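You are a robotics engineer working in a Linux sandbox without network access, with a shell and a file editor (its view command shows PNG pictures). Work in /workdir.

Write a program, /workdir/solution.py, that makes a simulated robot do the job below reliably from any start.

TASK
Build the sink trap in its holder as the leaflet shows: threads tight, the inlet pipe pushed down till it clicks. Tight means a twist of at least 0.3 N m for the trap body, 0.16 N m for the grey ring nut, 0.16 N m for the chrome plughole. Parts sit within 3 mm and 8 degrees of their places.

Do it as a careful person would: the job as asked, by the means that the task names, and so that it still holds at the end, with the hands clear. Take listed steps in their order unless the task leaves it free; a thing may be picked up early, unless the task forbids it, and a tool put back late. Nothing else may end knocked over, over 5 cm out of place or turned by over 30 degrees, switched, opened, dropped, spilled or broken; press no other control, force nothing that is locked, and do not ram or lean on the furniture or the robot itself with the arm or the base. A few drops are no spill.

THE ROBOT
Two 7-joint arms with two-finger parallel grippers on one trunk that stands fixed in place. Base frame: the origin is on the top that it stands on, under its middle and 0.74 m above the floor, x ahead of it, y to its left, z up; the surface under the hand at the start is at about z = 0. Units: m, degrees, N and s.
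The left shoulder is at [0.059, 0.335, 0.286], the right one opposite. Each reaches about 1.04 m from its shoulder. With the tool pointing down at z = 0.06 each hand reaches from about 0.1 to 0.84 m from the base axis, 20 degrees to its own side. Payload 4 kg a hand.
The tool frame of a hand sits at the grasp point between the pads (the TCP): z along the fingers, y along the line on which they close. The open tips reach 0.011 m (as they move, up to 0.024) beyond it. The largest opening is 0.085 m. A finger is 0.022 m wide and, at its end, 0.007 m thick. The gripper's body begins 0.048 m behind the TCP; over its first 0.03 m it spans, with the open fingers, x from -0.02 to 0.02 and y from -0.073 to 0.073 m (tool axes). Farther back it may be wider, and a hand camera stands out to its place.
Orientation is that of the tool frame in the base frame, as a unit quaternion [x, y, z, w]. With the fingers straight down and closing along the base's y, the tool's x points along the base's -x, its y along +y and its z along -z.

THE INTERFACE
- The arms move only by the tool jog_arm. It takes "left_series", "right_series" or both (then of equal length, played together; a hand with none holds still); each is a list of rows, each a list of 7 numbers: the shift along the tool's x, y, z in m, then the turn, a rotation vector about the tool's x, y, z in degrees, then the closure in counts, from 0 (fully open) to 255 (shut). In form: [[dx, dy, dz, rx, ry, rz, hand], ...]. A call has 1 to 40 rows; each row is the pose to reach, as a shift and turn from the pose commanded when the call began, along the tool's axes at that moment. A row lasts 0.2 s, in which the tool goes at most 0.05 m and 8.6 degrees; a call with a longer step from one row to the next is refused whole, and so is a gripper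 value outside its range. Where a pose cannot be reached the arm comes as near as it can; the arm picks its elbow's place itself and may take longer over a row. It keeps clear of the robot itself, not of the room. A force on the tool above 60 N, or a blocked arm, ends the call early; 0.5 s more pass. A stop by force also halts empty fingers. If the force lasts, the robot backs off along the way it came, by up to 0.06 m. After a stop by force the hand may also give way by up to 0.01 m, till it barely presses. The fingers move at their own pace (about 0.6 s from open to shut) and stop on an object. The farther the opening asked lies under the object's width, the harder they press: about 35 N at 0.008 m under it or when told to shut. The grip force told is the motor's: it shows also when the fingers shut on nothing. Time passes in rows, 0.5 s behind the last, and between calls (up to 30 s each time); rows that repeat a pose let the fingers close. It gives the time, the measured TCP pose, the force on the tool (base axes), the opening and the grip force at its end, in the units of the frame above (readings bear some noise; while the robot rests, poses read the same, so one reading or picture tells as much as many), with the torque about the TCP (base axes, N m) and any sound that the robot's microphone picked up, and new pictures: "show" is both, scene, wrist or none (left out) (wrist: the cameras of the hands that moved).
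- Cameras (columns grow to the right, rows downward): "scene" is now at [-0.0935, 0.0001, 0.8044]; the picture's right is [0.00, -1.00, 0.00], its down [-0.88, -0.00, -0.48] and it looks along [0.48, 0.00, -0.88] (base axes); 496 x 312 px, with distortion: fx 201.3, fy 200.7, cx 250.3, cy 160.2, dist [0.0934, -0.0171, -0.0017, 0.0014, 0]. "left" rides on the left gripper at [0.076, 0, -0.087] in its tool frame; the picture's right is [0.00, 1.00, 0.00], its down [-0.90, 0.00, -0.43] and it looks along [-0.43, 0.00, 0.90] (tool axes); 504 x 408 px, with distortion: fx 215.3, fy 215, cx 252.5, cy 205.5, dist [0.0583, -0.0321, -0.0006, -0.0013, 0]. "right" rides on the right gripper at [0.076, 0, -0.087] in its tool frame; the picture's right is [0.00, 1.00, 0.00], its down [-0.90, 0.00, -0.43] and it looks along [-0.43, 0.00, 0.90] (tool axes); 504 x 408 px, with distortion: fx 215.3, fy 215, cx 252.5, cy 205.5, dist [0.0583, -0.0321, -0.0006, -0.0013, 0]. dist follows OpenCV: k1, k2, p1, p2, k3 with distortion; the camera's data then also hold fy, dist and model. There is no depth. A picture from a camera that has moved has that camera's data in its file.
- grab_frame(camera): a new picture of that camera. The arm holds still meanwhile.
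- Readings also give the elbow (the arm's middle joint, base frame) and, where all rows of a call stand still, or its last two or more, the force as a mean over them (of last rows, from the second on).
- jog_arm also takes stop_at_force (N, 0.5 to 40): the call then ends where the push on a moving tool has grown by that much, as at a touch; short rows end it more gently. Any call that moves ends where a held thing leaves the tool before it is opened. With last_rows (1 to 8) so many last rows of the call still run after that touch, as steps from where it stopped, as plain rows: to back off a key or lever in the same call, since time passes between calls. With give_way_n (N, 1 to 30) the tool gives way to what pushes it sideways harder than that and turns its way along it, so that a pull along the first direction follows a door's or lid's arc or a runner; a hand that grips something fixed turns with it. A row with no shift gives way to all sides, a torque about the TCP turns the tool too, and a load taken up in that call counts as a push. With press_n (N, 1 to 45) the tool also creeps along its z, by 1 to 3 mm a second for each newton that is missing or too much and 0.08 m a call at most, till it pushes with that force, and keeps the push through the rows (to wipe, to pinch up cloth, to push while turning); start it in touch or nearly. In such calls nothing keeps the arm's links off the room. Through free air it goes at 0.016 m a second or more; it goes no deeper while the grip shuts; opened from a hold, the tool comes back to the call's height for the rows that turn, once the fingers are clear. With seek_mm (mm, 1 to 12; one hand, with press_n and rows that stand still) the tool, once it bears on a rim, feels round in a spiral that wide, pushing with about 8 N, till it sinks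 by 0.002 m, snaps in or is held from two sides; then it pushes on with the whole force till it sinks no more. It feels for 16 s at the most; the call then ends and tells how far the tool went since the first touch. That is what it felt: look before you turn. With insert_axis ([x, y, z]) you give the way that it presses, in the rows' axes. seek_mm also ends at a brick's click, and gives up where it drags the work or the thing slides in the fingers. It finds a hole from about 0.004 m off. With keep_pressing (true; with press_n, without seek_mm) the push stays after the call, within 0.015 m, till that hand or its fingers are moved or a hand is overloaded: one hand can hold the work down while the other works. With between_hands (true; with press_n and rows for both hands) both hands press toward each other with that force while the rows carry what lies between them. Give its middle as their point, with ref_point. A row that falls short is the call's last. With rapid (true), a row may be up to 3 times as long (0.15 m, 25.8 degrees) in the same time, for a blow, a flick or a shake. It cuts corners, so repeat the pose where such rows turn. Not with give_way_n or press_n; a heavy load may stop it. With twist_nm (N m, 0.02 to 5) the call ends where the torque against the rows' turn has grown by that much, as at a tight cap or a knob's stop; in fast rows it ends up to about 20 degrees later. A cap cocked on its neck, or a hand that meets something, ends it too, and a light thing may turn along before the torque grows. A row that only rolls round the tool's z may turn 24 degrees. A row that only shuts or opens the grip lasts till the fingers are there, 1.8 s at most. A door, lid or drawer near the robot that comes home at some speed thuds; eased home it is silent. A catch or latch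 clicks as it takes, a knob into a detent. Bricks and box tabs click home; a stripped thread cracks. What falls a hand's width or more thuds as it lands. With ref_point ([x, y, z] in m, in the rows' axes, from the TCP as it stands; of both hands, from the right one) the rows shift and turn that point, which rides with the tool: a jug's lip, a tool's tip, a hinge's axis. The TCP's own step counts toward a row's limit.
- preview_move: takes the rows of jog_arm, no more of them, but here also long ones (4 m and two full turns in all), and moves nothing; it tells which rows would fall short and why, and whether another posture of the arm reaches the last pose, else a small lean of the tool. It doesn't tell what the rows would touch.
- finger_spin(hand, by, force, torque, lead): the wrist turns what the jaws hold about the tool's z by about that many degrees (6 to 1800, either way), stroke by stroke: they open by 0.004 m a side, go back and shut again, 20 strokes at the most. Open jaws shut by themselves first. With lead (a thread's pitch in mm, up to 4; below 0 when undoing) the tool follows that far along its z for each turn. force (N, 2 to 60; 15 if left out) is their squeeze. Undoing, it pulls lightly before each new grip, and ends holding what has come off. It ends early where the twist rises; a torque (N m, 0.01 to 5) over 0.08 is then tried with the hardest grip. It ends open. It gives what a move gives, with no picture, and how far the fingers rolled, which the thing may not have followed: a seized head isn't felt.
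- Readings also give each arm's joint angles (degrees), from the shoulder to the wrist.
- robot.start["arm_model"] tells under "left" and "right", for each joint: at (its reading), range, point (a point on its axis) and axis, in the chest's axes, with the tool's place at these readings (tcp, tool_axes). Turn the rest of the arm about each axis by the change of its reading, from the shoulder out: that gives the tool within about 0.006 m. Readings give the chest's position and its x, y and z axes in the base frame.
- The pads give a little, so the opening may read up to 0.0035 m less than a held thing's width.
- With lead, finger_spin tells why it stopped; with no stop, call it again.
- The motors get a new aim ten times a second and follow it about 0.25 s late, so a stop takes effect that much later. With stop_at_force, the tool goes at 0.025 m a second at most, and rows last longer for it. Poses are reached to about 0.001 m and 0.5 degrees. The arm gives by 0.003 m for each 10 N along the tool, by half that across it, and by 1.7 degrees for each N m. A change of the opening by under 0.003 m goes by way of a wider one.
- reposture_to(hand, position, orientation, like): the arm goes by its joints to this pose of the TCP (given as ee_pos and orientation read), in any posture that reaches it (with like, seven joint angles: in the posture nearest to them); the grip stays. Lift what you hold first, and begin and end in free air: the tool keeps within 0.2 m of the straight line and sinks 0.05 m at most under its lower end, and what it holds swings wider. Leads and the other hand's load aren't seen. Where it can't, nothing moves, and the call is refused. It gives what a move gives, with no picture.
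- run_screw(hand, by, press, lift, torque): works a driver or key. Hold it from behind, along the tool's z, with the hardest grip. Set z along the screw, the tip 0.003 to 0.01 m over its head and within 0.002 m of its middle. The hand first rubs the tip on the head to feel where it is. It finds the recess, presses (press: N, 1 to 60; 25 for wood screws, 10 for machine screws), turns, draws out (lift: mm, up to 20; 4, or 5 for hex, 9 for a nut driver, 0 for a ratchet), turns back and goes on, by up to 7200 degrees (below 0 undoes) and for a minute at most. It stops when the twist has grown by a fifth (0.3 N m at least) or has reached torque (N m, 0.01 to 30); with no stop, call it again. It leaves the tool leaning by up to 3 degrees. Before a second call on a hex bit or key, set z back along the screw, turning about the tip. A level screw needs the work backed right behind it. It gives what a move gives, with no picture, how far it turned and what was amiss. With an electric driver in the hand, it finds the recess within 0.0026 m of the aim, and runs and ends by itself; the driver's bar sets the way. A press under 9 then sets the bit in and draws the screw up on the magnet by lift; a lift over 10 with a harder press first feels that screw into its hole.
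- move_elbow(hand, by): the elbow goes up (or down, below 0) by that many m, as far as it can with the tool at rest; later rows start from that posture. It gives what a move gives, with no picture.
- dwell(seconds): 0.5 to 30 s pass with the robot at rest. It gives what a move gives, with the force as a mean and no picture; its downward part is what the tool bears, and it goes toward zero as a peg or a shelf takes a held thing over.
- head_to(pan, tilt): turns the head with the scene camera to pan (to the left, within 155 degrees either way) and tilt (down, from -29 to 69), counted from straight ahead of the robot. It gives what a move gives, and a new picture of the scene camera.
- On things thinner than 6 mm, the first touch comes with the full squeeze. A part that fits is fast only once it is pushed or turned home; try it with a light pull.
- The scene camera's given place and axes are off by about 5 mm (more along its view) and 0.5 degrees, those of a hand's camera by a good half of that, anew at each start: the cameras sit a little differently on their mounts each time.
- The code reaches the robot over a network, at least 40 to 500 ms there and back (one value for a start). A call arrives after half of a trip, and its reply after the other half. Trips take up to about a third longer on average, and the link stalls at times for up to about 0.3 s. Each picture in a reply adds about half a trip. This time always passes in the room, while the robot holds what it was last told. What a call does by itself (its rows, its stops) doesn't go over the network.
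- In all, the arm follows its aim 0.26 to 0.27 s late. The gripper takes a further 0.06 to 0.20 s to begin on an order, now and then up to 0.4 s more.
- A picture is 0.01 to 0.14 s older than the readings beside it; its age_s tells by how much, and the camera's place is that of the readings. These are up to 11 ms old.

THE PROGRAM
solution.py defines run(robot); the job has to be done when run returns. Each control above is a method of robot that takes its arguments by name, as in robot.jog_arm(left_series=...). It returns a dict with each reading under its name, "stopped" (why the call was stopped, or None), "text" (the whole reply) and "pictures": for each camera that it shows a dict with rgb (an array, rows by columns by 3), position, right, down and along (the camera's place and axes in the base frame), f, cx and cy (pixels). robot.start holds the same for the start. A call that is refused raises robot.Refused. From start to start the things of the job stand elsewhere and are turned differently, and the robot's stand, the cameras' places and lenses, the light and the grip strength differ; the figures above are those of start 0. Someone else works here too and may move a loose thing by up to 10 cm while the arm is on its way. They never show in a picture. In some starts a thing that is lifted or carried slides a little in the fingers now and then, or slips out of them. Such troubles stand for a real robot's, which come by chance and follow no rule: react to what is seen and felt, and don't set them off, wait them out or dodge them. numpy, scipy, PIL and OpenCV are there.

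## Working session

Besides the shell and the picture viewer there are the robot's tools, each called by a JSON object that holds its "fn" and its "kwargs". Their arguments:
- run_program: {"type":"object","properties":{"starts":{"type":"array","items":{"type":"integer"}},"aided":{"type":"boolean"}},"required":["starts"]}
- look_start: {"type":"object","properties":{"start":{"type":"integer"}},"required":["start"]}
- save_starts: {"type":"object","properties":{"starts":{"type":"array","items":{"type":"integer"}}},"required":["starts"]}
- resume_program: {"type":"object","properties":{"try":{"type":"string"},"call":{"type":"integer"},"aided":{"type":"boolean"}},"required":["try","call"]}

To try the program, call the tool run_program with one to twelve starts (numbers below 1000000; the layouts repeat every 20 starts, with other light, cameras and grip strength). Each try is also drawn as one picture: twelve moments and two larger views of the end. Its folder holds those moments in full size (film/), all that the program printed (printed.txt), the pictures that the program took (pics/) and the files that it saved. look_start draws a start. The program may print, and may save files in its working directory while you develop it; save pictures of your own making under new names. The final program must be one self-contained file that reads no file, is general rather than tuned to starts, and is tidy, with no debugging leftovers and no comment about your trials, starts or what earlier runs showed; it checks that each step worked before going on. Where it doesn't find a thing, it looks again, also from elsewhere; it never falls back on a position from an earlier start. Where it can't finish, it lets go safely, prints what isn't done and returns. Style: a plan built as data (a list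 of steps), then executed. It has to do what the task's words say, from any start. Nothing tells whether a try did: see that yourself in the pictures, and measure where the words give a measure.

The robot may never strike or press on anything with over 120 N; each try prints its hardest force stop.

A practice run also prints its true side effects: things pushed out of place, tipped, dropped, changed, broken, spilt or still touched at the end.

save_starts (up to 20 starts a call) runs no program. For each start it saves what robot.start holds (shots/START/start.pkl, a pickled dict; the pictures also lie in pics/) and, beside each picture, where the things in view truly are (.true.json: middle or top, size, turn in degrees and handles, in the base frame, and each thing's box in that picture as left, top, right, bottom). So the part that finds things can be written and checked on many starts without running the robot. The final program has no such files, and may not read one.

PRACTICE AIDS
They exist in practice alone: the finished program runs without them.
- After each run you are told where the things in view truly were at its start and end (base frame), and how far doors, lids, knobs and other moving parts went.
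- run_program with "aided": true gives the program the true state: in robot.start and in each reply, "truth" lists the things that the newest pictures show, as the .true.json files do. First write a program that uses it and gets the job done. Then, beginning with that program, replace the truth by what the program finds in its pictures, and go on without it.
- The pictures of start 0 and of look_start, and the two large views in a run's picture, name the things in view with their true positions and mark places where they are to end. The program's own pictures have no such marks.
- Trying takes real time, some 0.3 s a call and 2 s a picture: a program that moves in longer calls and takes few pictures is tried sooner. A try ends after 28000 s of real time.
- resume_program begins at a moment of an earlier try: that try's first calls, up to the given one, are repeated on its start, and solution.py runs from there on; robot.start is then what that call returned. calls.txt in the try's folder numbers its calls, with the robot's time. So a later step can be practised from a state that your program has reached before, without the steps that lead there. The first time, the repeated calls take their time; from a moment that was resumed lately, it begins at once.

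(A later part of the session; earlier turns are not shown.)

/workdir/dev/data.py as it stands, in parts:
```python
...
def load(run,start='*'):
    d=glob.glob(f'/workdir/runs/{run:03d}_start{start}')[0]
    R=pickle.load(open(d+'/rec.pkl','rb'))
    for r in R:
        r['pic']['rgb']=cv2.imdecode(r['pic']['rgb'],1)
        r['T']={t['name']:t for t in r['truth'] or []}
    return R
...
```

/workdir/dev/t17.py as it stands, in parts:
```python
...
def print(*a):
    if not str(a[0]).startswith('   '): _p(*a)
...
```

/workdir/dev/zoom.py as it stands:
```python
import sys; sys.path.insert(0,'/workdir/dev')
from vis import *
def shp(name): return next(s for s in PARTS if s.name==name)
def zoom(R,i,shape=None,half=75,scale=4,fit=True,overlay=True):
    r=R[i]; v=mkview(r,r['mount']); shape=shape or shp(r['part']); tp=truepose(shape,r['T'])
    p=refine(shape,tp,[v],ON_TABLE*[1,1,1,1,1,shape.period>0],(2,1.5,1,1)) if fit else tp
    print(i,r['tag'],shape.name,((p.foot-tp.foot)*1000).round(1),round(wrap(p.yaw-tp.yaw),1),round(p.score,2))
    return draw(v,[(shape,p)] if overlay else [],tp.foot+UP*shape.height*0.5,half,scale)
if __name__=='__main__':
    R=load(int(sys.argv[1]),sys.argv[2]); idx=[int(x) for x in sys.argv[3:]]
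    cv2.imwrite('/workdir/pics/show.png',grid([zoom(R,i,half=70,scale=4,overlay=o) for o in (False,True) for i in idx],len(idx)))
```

```bash
cd /workdir && sed -n 361,702p src/30_job.py; cat dev/wrap.py; cat dev/x3.py; cat build.sh; cat dev/sum3.sh dev/sum.sh
```

```text
        arm, stance = self.approach(fitting)
        self.watch(arm.look(), neighbours)
        arm.opening = fitting.opening
        arm.move(self.hover(fitting, stance))
        self.watch(self.sight(arm, shape, 0.3), neighbours)
        stance = self.grasp(fitting, stance.yaw, stance.pitch)
        arm.settle(stance.at(arm.aim[2]))
        if arm.move(stance, 0.005, stop_at_force=3):
            raise Astray(shape)
        self.watch(self.sight(arm, shape, 0.22), neighbours)
        arm.settle(self.grasp(fitting, stance.yaw, stance.pitch))
        arm.set_fingers(fitting.width - SQUEEZE, 3)
        if not self.holds(arm, fitting):
            arm.set_fingers(fitting.opening)
            raise Astray(shape)
        pose = refine(shape, self.loose.pop(shape), [arm.look()], np.array([0.001, 0.001, 0, 0, 0, 0.05]), (2, 1.5, 1, 1))
        grip = arm.tool.inverse().carrying(pose)
        squaring = np.cross(grip.axes[:, 2], grip.axes[:, 2] * [1, 0, 1])  # the pads set its axis parallel to them
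        self.held, self.grip = fitting, grip.nudged(np.r_[np.zeros(3), squaring], fitting.tips)
        return arm

    def pick(self, fitting):
        """Takes hold of a loose part, looking for whatever has been moved, and gives the arm that has it."""
        found = {fitting.shape}
        for _ in range(8):
            if fitting.shape not in self.loose or not self.loose[fitting.shape].score:
                self.search(fitting.shape)
            try:
                return self.take(self.as_it_lies(fitting), [shape for shape in self.loose if shape not in found])
            except Astray as astray:
                if astray.shape is fitting.shape:
                    self.missed.append(self.worker.stance)
                self.search(astray.shape)
                found.add(astray.shape)
        raise Trouble(f"the {fitting.name} could not be picked up")

    @staticmethod
    def holds(arm, fitting):
        return abs(arm.gap - fitting.width) < 0.004 and arm.read("finger_force") > 10

    def check_hold(self, arm):
        if not self.holds(arm, self.held):
            raise Dropped(f"the {self.held.name} has left the fingers")

    def check_grip(self, arm):
        """Looks whether the held part has slid in the fingers, and notes how it sits; tells whether it is seen."""
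        shape, view = self.held.shape, arm.look_at_fingers()
        seen = fit_freely(shape, self.grip, [view], IN_HAND)
        tops = np.array([pose.apply(UP * shape.pivot) for pose in (self.grip, seen)])
        turn = Rotation.from_matrix(self.grip.axes.T @ seen.axes).as_rotvec(degrees=True)
        across = np.linalg.norm(np.diff(view.project(tops), axis=0)) * view.pixel_size(tops[0])
        slid = across > 0.0011 or np.linalg.norm(tops[1] - tops[0]) > 0.0026 or np.linalg.norm(turn[:2]) > 2.5
        print("   inhand", shape.name, ((tops[1] - tops[0]) * 1000).round(1), turn.round(1), round(seen.score, 2), "SLID" * int(slid))
        if seen.score > 0.5:
            self.grip = seen if slid else self.grip.carrying(upright(np.zeros(3), turn[2]))
        return seen.score > 0.5

    # ------------------------------------------------------------ carrying and setting down

    def bulk(self):
        """Points on the hand and on what it holds, in the tool frame."""
        return np.vstack([hand_points(self.held.width), self.grip.apply(self.held.shape.points[::3])])

    def placings(self, arm, foot, turn=None):
        """Costs and stances for setting the held part down here, as nearly upright as the hand can tilt it,
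        and turned as asked if it is not round."""
        pitch = workable(righting_pitch(self.grip.axes[:, 2]))
        axes = Stance(foot, 0, pitch).axes
        offset = -axes @ self.grip.foot
        offset[2] = max(offset[2], -foot[2] - (self.bulk() @ axes[2]).min())
        period = self.held.shape.period if turn is not None else 0
        yaws = np.arange(0, 360, period or 10) + (turn - bearing(axes @ self.grip.axes[:, 0]) if period else 0)
        obstacles, points = beside(self.obstacles(), foot), hand_points(self.held.width + 0.014)
        stances = [Stance(foot + yaw_matrix(yaw) @ offset, yaw, pitch) for yaw in yaws]
        return [(self.discomfort(arm, stance, points, obstacles), stance) for stance in stances]

    def carry(self, arm, stance):
        self.glide(arm, stance, self.bulk())
        self.check_hold(arm)

    def held_height(self, arm):
        return arm.tool.apply(self.grip.foot)[2]

    def lower(self, arm, height, force=3.0):
        """Lets the held part down till it bears on something, or till its foot is at this height."""
        arm.move(arm.stance.shifted(UP * (height - self.held_height(arm))), 0.0012, stop_at_force=force)
        self.check_hold(arm)

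    def release(self, arm):
        """Opens the fingers, and notes the part as lying somewhere under them."""
        pose = arm.tool.carrying(self.grip)
        self.loose[self.held.shape] = upright(at_height(pose.foot, 0), pose.yaw)
        arm.set_fingers(self.held.width + 0.014)
        self.held = self.grip = None

    def free_spot(self, arm):
        """A stance for putting the held part down where there is room and an upright hand reaches."""
        spots = floor_grid(np.array([[0.18, -0.4], [0.49, 0.33]]), 0.025).reshape(-1, 3)
        room = gaps(spots, self.obstacles(), 0.12)[0].min(axis=1)
        spans = np.array([np.linalg.norm((spots - each.shoulder)[:, :2], axis=1) for each in self.arms])
        handy = (spans.min(axis=0) > 0.29) & (np.linalg.norm(spots - self.axis(arm), axis=1) > 0.12) & (room > 0.045)
        wanted = 0.07 if abs(righting_pitch(self.grip.axes[:, 2])) < 15 else 0.12  # a part that is turned over may roll
        costs = 3 * np.linalg.norm((spots - arm.position)[:, :2], axis=1) + 60 * np.maximum(wanted - room, 0)
        stances = cheapest_first([(cost + effort, stance) for cost, spot in zip(costs[handy], spots[handy])
                                  for effort, stance in self.placings(arm, spot)])
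        if not stances:
            raise Trouble(f"there is no room to put the {self.held.name} down")
        return stances[0]

    def put_aside(self, arm):
        stance = self.free_spot(arm)
        print("   aside", self.held.name, stance.position.round(3), round(stance.yaw), round(stance.pitch), round(arm.roll(stance)))
        with contextlib.suppress(Dropped):
            if stance.bent_back:
                arm.travel(stance)
            self.carry(arm, stance.shifted(UP * 0.015))
            arm.move(stance.shifted(UP * -0.003), 0.0012, stop_at_force=3)
        self.release(arm)

    def seat(self, arm):
        """Lets the held part down into its seat, pushing it past a chamfer or feeling for the way in if need be."""
        seat = self.held.seat
        wiggle = [[0, 0, 0, 0, 0, angle] for angle in (0, 2, 4, 6, 8, 6, 4, 2, 0, -2, -4, -6, -8, -4, 0)]
        ways = [lambda: self.lower(arm, seat - 0.004, 3),
                lambda: self.lower(arm, seat - 0.004, 8),
                lambda: arm.jog(wiggle, press_n=6, twist_nm=0.2),
                lambda: arm.jog(np.zeros((3, 6)), press_n=8, seek_mm=3)]
        for way in ways:
            way()
            self.check_hold(arm)
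            print("   seat", self.held.name, ways.index(way), round(1000 * (self.held_height(arm) - seat), 1))
            if self.held_height(arm) < seat + 0.002:
                return True
        return False

    def stance_over_seat(self, arm, gap):
        """The stance with the held part this far above where it goes in; None if it needs another grip."""
        ways = cheapest_first(self.placings(arm, at_height(self.axis(arm), self.held.seat), self.holder[arm].yaw + self.held.yaw))
        if not ways or abs(ways[0].pitch) > 8:
            return None
        return ways[0].shifted(UP * (self.held.entry + gap - self.held.seat))

    def offer(self, arm):
        """Takes the held part to its seat; tells whether it went in."""
        for _ in range(2):
            stance = self.stance_over_seat(arm, 0.014)
            if stance is None:
                break
            self.carry(arm, stance)
            stance = self.check_grip(arm) and self.stance_over_seat(arm, 0.004)
            if not stance:
                break
            arm.settle(stance)
            if self.seat(arm):
                return True
        return False

    def set_in(self, fitting):
        """Gets a part to rest in its seat and lets go of it; gives the arm that did it."""
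        shape = fitting.shape
        for _ in range(8):
            arm = self.pick(fitting)
            try:
                felt = self.held is fitting and self.offer(arm)
                if not felt:
                    self.put_aside(arm)
                    continue
            except Dropped:
                print("   dropped", fitting.name)
                felt = False
            self.release(arm)
            by_holder = np.linalg.norm((arm.position - self.axis(arm))[:2]) < 0.06
            pose = self.inspect(arm, fitting, fitting.seat) if by_holder else None
            if felt if pose is None else (self.in_place(shape, pose, fitting.seat)
                                          and (shape is not BODY or abs(wrap(pose.yaw - fitting.yaw)) < 4)):
                del self.loose[shape]
                self.built[shape] = upright(UP * fitting.seat, fitting.yaw)
                return arm
            if pose:
                self.loose[shape] = self.holder[arm].carrying(pose)
        raise Trouble(f"the {fitting.name} could not be set in")

    # ------------------------------------------------------------ threads and the catch

    def regrip(self, arm, fitting, height, roll):
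        """Opens, turns back and takes hold again of a part whose foot is at this height."""
        arm.opening = fitting.width + 0.014
        arm.swing(arm.upright_at(at_height(self.axis(arm), height + fitting.tips + tip_length(fitting.width)), roll), 0.008)
        arm.set_fingers(fitting.width - SQUEEZE)
        if not self.holds(arm, fitting):
            raise Trouble(f"the {fitting.name} is not where it was set in")

    @staticmethod
    def turn(arm, angle, pace, **options):
        """Turns clockwise; gives the angle done and whether the twist stopped it."""
        before = bearing(arm.axes[:, 1])
        rows = [[0, 0, 0, 0, 0, part] for part in np.linspace(0, angle, math.ceil(angle / pace) + 1)[1:]]
        stopped = arm.jog(rows, **options)
        return wrap(before - bearing(arm.axes[:, 1]) - angle / 2) + angle / 2, stopped

    def tighten(self, arm, fitting):
        """Turns slowly till the twist rises, then in small steps; tells whether the full twist was reached."""
        room = arm.roll(arm.stance) + 60
        if room > 0:
            self.turn(arm, min(room, 100), 2.5, twist_nm=0.12)
        while arm.roll(arm.stance) > -STROKE / 2:
            twist = arm.read("torque")[2]
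            print("   twist", round(arm.roll(arm.stance), 1), twist)
            if twist > fitting.twist:
                return True
            step = 4.0 if twist < fitting.twist - 0.15 else 2.0
            arm.jog([[0, 0, 0, 0, 0, step / 2]] + [[0, 0, 0, 0, 0, step]] * 2)
        return False

    def drive(self, arm, fitting):
        """Screws a seated part on, stroke by stroke, till it is tight."""
        turned = 0.0
        for _ in range(12):
            self.regrip(arm, fitting, np.interp(turned, (0, THREAD_TURN), (fitting.seat, fitting.home)), STROKE / 2)
            free, stopped = min(STROKE, THREAD_TURN - 50 - turned), True
            if free > 10:
                angle, stopped = self.turn(arm, free, ROLL_STEP, press_n=5, twist_nm=0.2)
                turned += angle
                print("   stroke", round(turned), arm.position, arm.read("contact_force"), arm.read("torque"), stopped)
            if stopped and self.tighten(arm, fitting):
                arm.set_fingers(fitting.width + 0.014)
                return
        raise Trouble(f"the {fitting.name} does not get tight")

    def latch(self, arm, fitting, height):
        """Pushes down on the top part, ever harder, until the inlet pipe has clicked."""
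        if self.link.latched:
            return
        self.regrip(arm, fitting, height, arm.roll(arm.stance))
        for force in (5, 8, 12, 16, 20):
            if not self.link.latched:
                arm.jog(np.zeros((4, 6)), press_n=force)
        arm.set_fingers(fitting.width + 0.014)
        if not self.link.latched:
            raise Trouble("the inlet pipe does not click")

    def hold_pipe(self):
        """The left hand takes the pipe's cup from the side; gives the stance it came from."""
        arm = self.use(self.left)
        cup = at_height(self.axis(arm), CUP_HEIGHT)
        for yaw in range(-90, -140, -5):
            stance, waiting = (Stance(cup - short * heading(yaw), yaw, 89) for short in (0.007, 0.085))
            if min(np.linalg.norm((each.wrist - arm.shoulder)[:2]) for each in (stance, waiting)) > 0.265:
                break
        arm.rise(TRAVEL_HEIGHT)
        arm.opening = 0.07
        arm.travel(Stance(waiting.position, yaw, 65))
        arm.settle(waiting)
        stopped = arm.move(stance, 0.01, stop_at_force=6)
        if not stopped:
            arm.settle(stance)
            arm.set_fingers(INLET_PIPE.width - SQUEEZE, 3)
        if stopped or not self.holds(arm, INLET_PIPE):
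            raise Trouble("the left hand cannot take hold of the pipe")
        # Turned back into the middle of the holder's play, the catch bears none of the twist.
        arm.jog([[0, 0, 0, -angle, 0, 0] for angle in (1, 2, 3)], ref_point=[0, 0, 0.007])
        return waiting

    def check_home(self, arm, fitting):
        height = fitting.home or fitting.seat
        pose = self.inspect(arm, fitting, height)
        if pose and not self.in_place(fitting.shape, pose, height):
            raise Trouble(f"the {fitting.name} is fast but not in its place")
        self.built[fitting.shape] = upright(UP * height, fitting.yaw)

    # ------------------------------------------------------------ steps

    def clear_sweep(self, fitting):
        """Moves a tall part out of the circle that the outlet sweeps."""
        pose = self.loose.get(fitting.shape)
        if pose and np.linalg.norm(pose.foot - self.axis(self.left)) < 0.1:
            self.put_aside(self.pick(fitting))

    def screw(self, fitting):
        arm = self.set_in(fitting)
        self.drive(arm, fitting)
        self.check_home(arm, fitting)

    def click(self, fitting):
        self.link.latched = False
        arm = self.set_in(fitting)
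        self.latch(arm, fitting, fitting.seat)
        self.check_home(arm, fitting)

    def screw_into_pipe(self, fitting):
        """One hand holds the pipe, whose catch would not stand the twist, while the other screws."""
        self.set_in(fitting)
        waiting = self.hold_pipe()
        self.right.travel(self.right.upright_at(self.axis(self.right), STROKE / 2))
        self.drive(self.right, fitting)
        self.left.set_fingers(0.07)
        self.left.move(waiting)
        self.use(self.left).move(Stance(at_height(waiting.position, TRAVEL_HEIGHT), waiting.yaw, 65))
        self.left.travel(self.left.upright_at(self.axis(self.left), 50))
        self.check_home(self.left, fitting)
        self.latch(self.left, fitting, fitting.home)

    def close(self, fitting):
        self.latch(self.set_in(fitting), fitting, fitting.seat)

    def withdraw(self):
        """Puts down what is held and takes both hands away."""
        if self.held:
            self.put_aside(self.worker)
        for arm in sorted(self.arms, key=lambda each: abs(each.stance.pitch)):
            if arm.read("finger_force") > 5:
                arm.set_fingers(arm.gap + 0.02)
            arm.park()


PLAN = [
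    ("find the holder and the parts", Job.survey),
    ("set the trap bottom into the holder", Job.set_in, TRAP_BOTTOM),
    ("lay the black ring over its thread", Job.set_in, BLACK_RING),
    ("make room for the outlet", Job.clear_sweep, INLET_PIPE),
    ("screw on the trap body", Job.screw, TRAP_BODY),
    ("lay in the red seal", Job.set_in, RED_SEAL),
    ("screw on the grey ring nut", Job.screw, RING_NUT),
    ("push in the inlet pipe till it clicks", Job.click, INLET_PIPE),
    ("screw in the chrome plughole", Job.screw_into_pipe, CHROME_PLUGHOLE),
    ("put in the blue stopper", Job.close, BLUE_STOPPER),
]


def run(robot):
    job = Job(robot)
    for index, (task, action, *arguments) in enumerate(PLAN):
        try:
            action(job, *arguments)
        except (Trouble, robot.Refused) as trouble:
            print(f"stopped because {trouble}; not done: " + "; ".join(step[0] for step in PLAN[index:]))
            break
        print(f"done: {task}")
    try:
        job.withdraw()
    except (Trouble, robot.Refused) as trouble:
        print(f"the hands are not parked because {trouble}")


# ---- development wrapper: log of calls, record of pictures
import pickle, sys, traceback
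REC = []; LOG = []
class Spy:
    def __init__(s, robot): s.r = robot; s.start = robot.start; s.Refused = robot.Refused; s.last = dict(robot.start); s.n = 0
    def __getattr__(s, name):
        def call(**kw):
            r = getattr(s.r, name)(**kw); s.n += 1
            f = sys._getframe(1); chain = []; loc = {}
            while f and f.f_code.co_name != 'run':
                chain.append(f.f_code.co_name)
                if f.f_locals.get('fitting') and 'part' not in loc: loc['part'] = f.f_locals['fitting'].name
                f = f.f_back
            chain = [c for c in chain[::-1] if c not in ('call', 'jog', 'follow', '<listcomp>', '_run')]
            if name == 'grab_frame':
                cam = kw['camera']; pic = dict(r['pictures'][cam]); pic['rgb'] = cv2.imencode('.png', pic['rgb'])[1]
                REC.append({'tag': '/'.join(chain), 'part': loc.get('part'), 'cam': cam, 'pic': pic, 'truth': r.get('truth'), 'n': s.n,
                            'read': {k: v for k, v in s.last.items() if k not in ('pictures', 'truth', 'arm_model', 'text')},
                            'mount': JOB[0].arms[cam == 'right'].mount.copy() if JOB else None,
                            'grip': (JOB[0].grip.foot, JOB[0].grip.axes) if JOB and JOB[0].grip else None,
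                            'holder': {a.name: (p.foot, p.yaw) for a, p in JOB[0].holder.items()} if JOB else None})
                LOG.append(f"{s.n} {'/'.join(chain)} PIC {len(REC)-1}" + (f" heard: {r['heard']}" if r.get('heard') else ''))
            elif name == 'preview_move':
                LOG.append(f"{s.n} {'/'.join(chain)} {r['text'][:200]}")
            else:
                s.last.update(r)
                h = kw.get('hand') or ('left' if 'left_series' in kw else 'right')
                R = Rotation.from_quat(r[h + '_orientation']).as_matrix()
                extra = [l for l in r['text'].split('\n') if not l.startswith(('left_', 'right_', 'time', 'chest', 'head', 'left joints', 'right joints', 'truth'))]
                LOG.append(f"{s.n} {'/'.join(chain)} {h[0]} t{r['time']} p{r[h+'_ee_pos']} y{wrap(bearing(R[:,1])-90):.1f} z{np.degrees(R[:2,2]).round(1)} F{r[h+'_contact_force']} T{r[h+'_torque']} g{r[h+'_finger_gap']}/{r[h+'_finger_force']} J{[round(x) for x in r[h+'_joint angles']]} {' / '.join(extra)}")
            return r
        return call
JOB = []
_init = Job.__init__
def _init2(self, robot):
    _init(self, robot); JOB.append(self)
Job.__init__ = _init2
_run = run
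_print = print
def print(*a):
    LOG.append('## ' + ' '.join(str(x) for x in a))
    if not str(a[0]).startswith(('   ', 'done')): _print(*a)
def run(robot):
    try: _run(Spy(robot))
    except Exception: print(traceback.format_exc())
    finally:
        pickle.dump(REC, open('rec.pkl', 'wb')); open('log.txt', 'w').write('\n'.join(LOG) + '\n')

# ---- experiment: drop parts and recover them
import random
class TimeUp(Exception): pass
def truth_of(job, name):
    t = {t['name']: t for t in job.link.reading.get('truth') or []}.get(name)
    return t and (t['centre'], t.get('tilt'), t['yaw'])
_search = Job.search
def _search2(job, shape):
    if job.link.reading['time'] > 1250: raise TimeUp()
    _search(job, shape); print('   TRUTH', truth_of(job, shape.name))
Job.search = _search2
def trial(job, fitting, dice):
    print('   TRIAL', fitting.name, job.link.reading['time'])
    try:
        arm = job.pick(fitting)
        stance = job.free_spot(arm)
        stance = Stance(stance.position + UP * dice.uniform(0.08, 0.15), stance.yaw, stance.pitch + dice.choice((15, 30, 45)))
        with contextlib.suppress(Dropped): job.carry(arm, stance)
        job.release(arm)
        for _ in range(5):
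            arm = job.pick(fitting)
            good = job.held is fitting and job.stance_over_seat(arm, 0.014)
            if good:
                job.carry(arm, arm.stance.shifted(UP * 0.03))
                print('   RECOVERED', job.check_grip(arm), truth_of(job, fitting.name))
                job.lower(arm, -0.003)
                pose = arm.tool.carrying(job.grip); job.release(arm)
                job.loose[fitting.shape] = Pose(at_height(pose.foot, 0), yaw_matrix(pose.yaw), 0.7)
                return
            job.put_aside(arm)
        print('   FAILED too many')
    except (Trouble, job.link.robot.Refused) as e:
        print('   FAILED', e)
        if job.held: job.release(job.worker)
        job.worker.rise(0.3)

def trials(job):
    dice = random.Random(int(job.link.robot.start['left_ee_pos'][0] * 1e4))
    fits = [INLET_PIPE, TRAP_BODY, TRAP_BOTTOM, CHROME_PLUGHOLE, RING_NUT, BLUE_STOPPER, RED_SEAL]
    dice.shuffle(fits)
    try:
        for f in fits:
            if job.link.reading['time'] > 1000: break
            trial(job, f, dice)
    except TimeUp: print('   TIMEUP')
PLAN = [PLAN[0], ("trials", trials)]
#!/bin/bash
# build.sh [dev]
cd /workdir
if [ "$1" = dev ]; then cat src/*.py dev/wrap.py > solution.py; else cat src/*.py > solution.py; fi
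python3 -m py_compile solution.py && wc -l solution.py
#!/bin/bash
for d in /workdir/runs/$1_start${2:-*}; do echo "== $(basename $d)"; grep -h -E "^## *(TRIAL|RECOV|FAILED|TIMEUP|TRUTH|dropped|aside|search|stopped|Trace)|left the tool|out of reach|blocked|above 60" $d/log.txt | sed -E 's/ y[-0-9.]+ z.*J\[[^]]*\]//; s/np.float[0-9]*//g; s/array//g; s/^## *//; s/^(search|aside) [a-z ]+/\1 /; s/\[ +/[/g; s/^TRIAL/\nTRIAL/' | tr -s ' ' | cut -c1-160 | tr '\n' '|' | sed 's/||/\n/g'; echo; done
#!/bin/bash
# sum.sh RUN : condensed log
for d in /workdir/runs/$1_start${2:-*}; do echo "== $(basename $d)"; grep -h "^##" $d/log.txt | grep -v -E "twist|stroke|done:" | cut -c4-250 | sed -E 's/^ *//; s/black sealing //; s/trap //; s/grey ring //; s/chrome //; s/inlet //; s/blue //; s/red //; s/np.float[0-9]*//g; s/\[ +/[/g' | tr -s ' ' | paste -sd'|' ; grep -h -E "heard|left the|leaves|out of reach|blocked|above 60" $d/log.txt | sed -E 's/ t[0-9.]+ p.*J\[[^]]*\]//' | cut -c1-200; done
```

```bash
cd /workdir && cat dev/t18.py; cat dev/t9.py; ls runs | tail -30
```

```text
import sys,time; sys.path.insert(0,'/workdir/dev')
from zoom import *
R=load(35,31); vs=[mkview(r,r['mount']) for r in R if 'look_closely' in r['tag']][:3]
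t=time.time();p=fit_anyhow(BODY,np.array([0.373,0.145,0]),vs); print(p.tilt,p.yaw,p.score,time.time()-t)
def hull(views, known):
    grid = floor_grid(WORK_AREA + [[-0.08], [0.08]], MAP_CELL)
    free = np.zeros(grid.shape[:2], bool)
    for x, y, radius, top in known:
        free |= np.hypot(grid[..., 0] - x, grid[..., 1] - y) < radius + 0.008 + 0.3 * top
    spots, tops = grid[~free], np.zeros((~free).sum())
    solid = np.ones(len(spots), bool)
    for height in np.arange(0, 0.27, 0.01):
        for view in views:
            pixels = view.project(spots + UP * height)
            solid &= sample(view.paints["mat"], pixels) * sample(view.clear, pixels) < 0.7
        tops[solid] = height + 0.01
    return np.c_[spots[:, :2], np.full(len(tops), MAP_CELL / 2), tops][tops > 0]
ims=[]
for run,s in ((35,30),(35,23),(34,28)):
    R=load(run,s); m={r['cam']:r['mount'] for r in R[:19]}
    vs=[mkview(r,m[r['cam']]) for r in R[:18]]; T=alltruth(R[:6])
    h=R[19]['holder']['left']; t=T['seal rest']
    known=np.vstack([posts(HOLDER,upright(*h)),posts(REST,upright([*t['centre'][:2],0],t['yaw']))]+[posts(sh,truepose(sh,T)) for sh in PARTS])
    for f in (map_clutter,hull):
        t0=time.time(); P=f(vs,known); print(len(P),time.time()-t0)
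        im=np.zeros((115,156),np.uint8)
        for x,y,r,top in P: im[int(round((0.70-x)/.008)),int(round((0.58-y)/.008))]=30+top/0.27*225
        im=cv2.applyColorMap(cv2.resize(im,None,fx=2.6,fy=2.6,interpolation=cv2.INTER_NEAREST),cv2.COLORMAP_TURBO)
        c=T['cross handle']['centre']; cv2.circle(im,(int((0.58-c[1])/.008*2.6),int((0.70-c[0])/.008*2.6)),12,(255,255,255),1)
        ims.append(im)
    print(T['cross handle'])
cv2.imwrite('pics/show.png',grid(ims[0::2]+ims[1::2],3))
import sys,time; sys.path.insert(0,'/workdir/dev')
from t5 import *
class Fake:
    class Refused(Exception): pass
    def __init__(s,rd): s.start=rd
    def preview_move(s,**k): return {'text':'every row is in reach'}
def mkjob(run,s):
    R=load(run,s); vs,T,hs=emulate(run,s)
    job=Job(Fake(R[12]['read']))
    job.holder={a:upright(hs[a.name].foot,wrap(hs[a.name].yaw,180)) for a in job.arms}
    job.loose={sh:truepose(sh,T) for sh in PARTS}
    job.fixed=posts(HOLDER,job.holder[job.left])
    t=T['seal rest']; job.fixed=np.vstack([job.fixed,posts(REST,upright([*t['centre'][:2],0],t['yaw']))])
    job.fixed=np.vstack([job.fixed,map_clutter(vs,job.obstacles())])
    return job
FITS=[TRAP_BOTTOM,BLACK_RING,TRAP_BODY,RED_SEAL,RING_NUT,INLET_PIPE,CHROME_PLUGHOLE,BLUE_STOPPER]
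if __name__=='__main__':
  for run,s in ((32,21),(32,25)):
    job=mkjob(run,s)
    for f in FITS:
        keep=job.loose[f.shape]; o=[]
        for tilt in (0,90,180):
            if tilt: job.loose[f.shape]=fallen(f.shape,at_height(keep.foot,0),tilt,79)
            g=job.as_it_lies(f); t=time.time(); W=job.grasps(g)
            if not W: o.append('NONE'); continue
            arm,st=W[0]; txt=f"{len(W)} {arm.name[0]} r{arm.roll(st):.0f} p{st.pitch}"
            if tilt:
                pose=job.loose.pop(f.shape); job.held=g; job.grip=Pose(st.position,st.axes).inverse().carrying(pose)
                try: p=job.free_spot(arm); txt+=f" -> {p.position.round(2)} r{arm.roll(p):.0f} p{p.pitch:.0f}"
                except Trouble as e: txt+=' NOROOM'
            o.append(txt+f" {time.time()-t:.1f}s")
        job.loose.pop(f.shape,None)
        print(f.name[-8:],' | '.join(o),[len(job.viewpoints(a,at_height(keep.foot,0))) for a in job.arms])
        job.loose[f.shape]=keep
026_start22
026_start30
027_start20
028_start20
029_start20
029_start21
029_start22
030_start20
031_start21
031_start25
032_start21
032_start25
033_start20
033_start25
034_start21
034_start23
034_start24
034_start26
034_start27
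034_start28
034_start35
034_start39
035_start20
035_start22
035_start23
035_start24
035_start25
035_start29
035_start30
035_start31
```

View /workdir/start0/pics/000_scene.png

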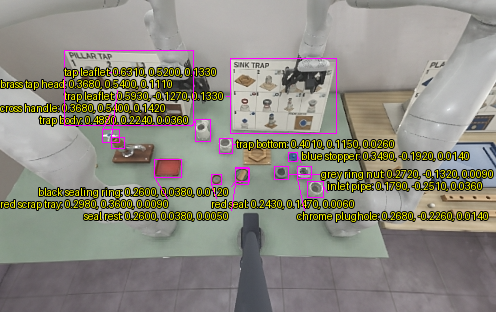

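```bash
cd /workdir && python3 - <<'E'
import json,glob,numpy as np
for s in range(20):
    T={}
    for f in glob.glob(f'shots/{s}/pics/*.true.json'):
        d=json.load(open(f))
        for t in (d if isinstance(d,list) else d.get('things',d)):
            T[t['name']]=t
    if not T: print(s,'none'); continue
    def c(n):
        t=T.get(n); 
        return None if not t else np.array(t.get('centre') or t.get('middle') or t.get('top'))
    tap=c('cross handle')
    parts=['trap bottom','trap body','black sealing ring','red seal','grey ring nut','inlet pipe','chrome plughole','blue stopper']
    if tap is None: print(s,'no tap',list(T)); continue
    ds=sorted((round(float(np.linalg.norm((c(p)-tap)[:2])),2),p) for p in parts if c(p) is not None)
    print(s,tap.round(2),ds[:2], 'tray',c('red scrap tray'))
E
```

```text
0 [0.37 0.54 0.14] [(0.34, 'trap body'), (0.41, 'red seal')] tray [0.298 0.36  0.009]
1 [0.37 0.54 0.14] [(0.32, 'trap bottom'), (0.44, 'red seal')] tray [0.298 0.36  0.009]
2 [0.37 0.54 0.14] [(0.31, 'red seal'), (0.35, 'trap body')] tray [0.298 0.36  0.009]
3 [0.37 0.44 0.14] [(0.32, 'red seal'), (0.42, 'black sealing ring')] tray [0.298 0.26  0.009]
4 [0.37 0.54 0.14] [(0.31, 'red seal'), (0.42, 'trap body')] tray [0.298 0.36  0.009]
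5 [0.37 0.44 0.14] [(0.26, 'trap body'), (0.38, 'black sealing ring')] tray [0.298 0.26  0.009]
6 [0.37 0.54 0.14] [(0.25, 'trap bottom'), (0.41, 'black sealing ring')] tray [0.298 0.36  0.009]
7 [0.37 0.54 0.14] [(0.41, 'black sealing ring'), (0.41, 'trap body')] tray [0.298 0.36  0.009]
8 [0.27 0.59 0.14] [(0.3, 'red seal'), (0.42, 'black sealing ring')] tray [0.198 0.41  0.009]
9 [0.37 0.54 0.14] [(0.32, 'red seal'), (0.44, 'black sealing ring')] tray [0.298 0.36  0.009]
10 [0.37 0.49 0.14] [(0.3, 'trap bottom'), (0.33, 'trap body')] tray [0.298 0.31  0.009]
11 [0.32 0.59 0.14] [(0.33, 'trap bottom'), (0.35, 'trap body')] tray [0.248 0.41  0.009]
12 [0.37 0.44 0.14] [(0.29, 'trap body'), (0.38, 'trap bottom')] tray [0.298 0.26  0.009]
13 [0.37 0.44 0.14] [(0.31, 'trap bottom'), (0.4, 'red seal')] tray [0.298 0.26  0.009]
14 [0.32 0.49 0.14] [(0.35, 'trap bottom'), (0.43, 'red seal')] tray [0.248 0.31  0.009]
15 no tap ['trap bottom', 'black sealing ring', 'red seal', 'blue stopper', 'trap body', 'grey ring nut', 'inlet pipe', 'chrome plughole', 'tap leaflet', 'brass tap head', 'red scrap tray', 'trap leaflet', 'seal rest']
16 [0.37 0.54 0.14] [(0.32, 'trap body'), (0.33, 'red seal')] tray [0.298 0.36  0.009]
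17 [0.37 0.54 0.14] [(0.33, 'red seal'), (0.41, 'black sealing ring')] tray [0.298 0.36  0.009]
18 no tap ['trap bottom', 'black sealing ring', 'red seal', 'blue stopper', 'trap body', 'grey ring nut', 'inlet pipe', 'chrome plughole', 'trap leaflet', 'dark peg', 'pale dowel']
19 [0.32 0.49 0.14] [(0.37, 'red seal'), (0.38, 'trap body')] tray [0.248 0.31  0.009]
```

```bash
cd /workdir && ./build.sh && python3 dev/t9.py
```

```text
1556 solution.py
p bottom 170 l r1 p0 0.9s | 26 l r14 p30 -> [ 0.43 -0.27  0.04] r-34 p-60 2.7s | 169 l r-40 p30 -> [ 0.4  -0.31  0.04] r-45 p-75 3.9s [3, 3]
ing ring 91 r r7 p0 1.0s | 38 l r42 p15 -> [ 0.43 -0.31  0.02] r-32 p-75 2.2s | 95 l r-56 p15 -> [ 0.43 -0.33  0.03] r-30 p-75 3.1s [3, 3]
rap body 208 l r-39 p0 1.0s | 48 l r47 p30 -> [ 0.4  -0.29  0.07] r2 p-60 2.3s | 209 l r41 p30 -> [ 0.35 -0.32  0.03] r42 p-75 3.1s [3, 3]
red seal 162 l r-22 p0 1.0s | 19 l r28 p0 -> [ 0.43 -0.31  0.02] r-32 p-75 2.4s | 165 l r-56 p30 -> [ 0.43 -0.33  0.02] r-30 p-75 3.5s [3, 3]
ring nut 184 l r1 p0 0.9s | 46 r r-42 p30 -> [ 0.45 -0.34  0.02] r-109 p-60 2.9s | 184 l r-60 p30 -> [ 0.35 -0.34  0.03] r28 p-75 3.0s [3, 3]
let pipe 186 l r3 p0 0.8s | 33 r r-20 p30 -> [ 0.45 -0.34  0.07] r-93 p-60 2.8s | 187 r r39 p30 -> [ 0.45 -0.35  0.02] r-97 p-75 3.6s [3, 3]
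plughole 150 r r24 p0 1.2s | 18 r r-26 p0 -> [ 0.45 -0.35  0.03] r-120 p-75 3.0s | 155 r r57 p30 -> [ 0.45 -0.34  0.03] r-120 p-75 3.6s [3, 3]
 stopper 104 l r40 p0 0.6s | 19 r r-28 p15 -> [ 0.43 -0.34  0.02] r-123 p-75 2.5s | 65 r r65 p30 -> [ 0.43 -0.35  0.02] r-122 p-75 3.2s [3, 3]
p bottom 106 l r2 p0 0.7s | 22 r r-30 p15 -> [0.21 0.06 0.03] r85 p-75 2.2s | 110 r r0 p30 -> [0.2  0.08 0.03] r101 p-75 2.8s [3, 3]
ing ring 103 l r-15 p0 0.8s | 40 l r37 p15 -> [0.44 0.05 0.02] r73 p-75 2.1s | 107 l r-11 p30 -> [0.46 0.05 0.03] r82 p-75 2.8s [3, 3]
rap body 132 l r-52 p0 0.9s | 14 l r15 p15 -> [0.44 0.12 0.07] r81 p-75 2.8s | 133 l r59 p30 -> [0.45 0.13 0.03] r-104 p-75 3.3s [3, 1]
red seal 212 l r2 p0 0.9s | 48 l r52 p30 -> [ 0.19 -0.04  0.02] r-91 p-60 2.4s | 211 l r60 p30 -> [0.19 0.01 0.02] r-114 p-75 3.1s [3, 3]
ring nut 164 r r16 p0 1.2s | 18 l r43 p0 -> [0.45 0.02 0.02] r96 p-75 2.4s | 164 l r-62 p30 -> [ 0.45 -0.    0.03] r86 p-75 3.0s [3, 3]
let pipe 174 r r-1 p0 0.7s | 14 r r-14 p30 -> [ 0.47 -0.41  0.07] r79 p-60 2.3s | 173 r r-50 p30 -> [ 0.48 -0.4   0.02] r-105 p-75 3.2s [3, 3]
plughole 92 r r3 p0 0.7s | 12 r r15 p30 -> [ 0.47 -0.4   0.03] r78 p-60 2.2s | 92 r r42 p30 -> [ 0.47 -0.4   0.03] r85 p-75 2.5s [0, 3]
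 stopper 106 r r-1 p0 0.9s | 12 r r-1 p30 -> [ 0.42 -0.33  0.02] r97 p-60 2.4s | 97 r r-42 p30 -> [ 0.45 -0.4   0.02] r-121 p-75 3.0s [0, 3]
```

```bash
cd /workdir && cp -r src old/src_036 && cat src/*.py dev/x3.py dev/wrap.py > solution.py && python3 -m py_compile solution.py
```

```text
(no output)
```

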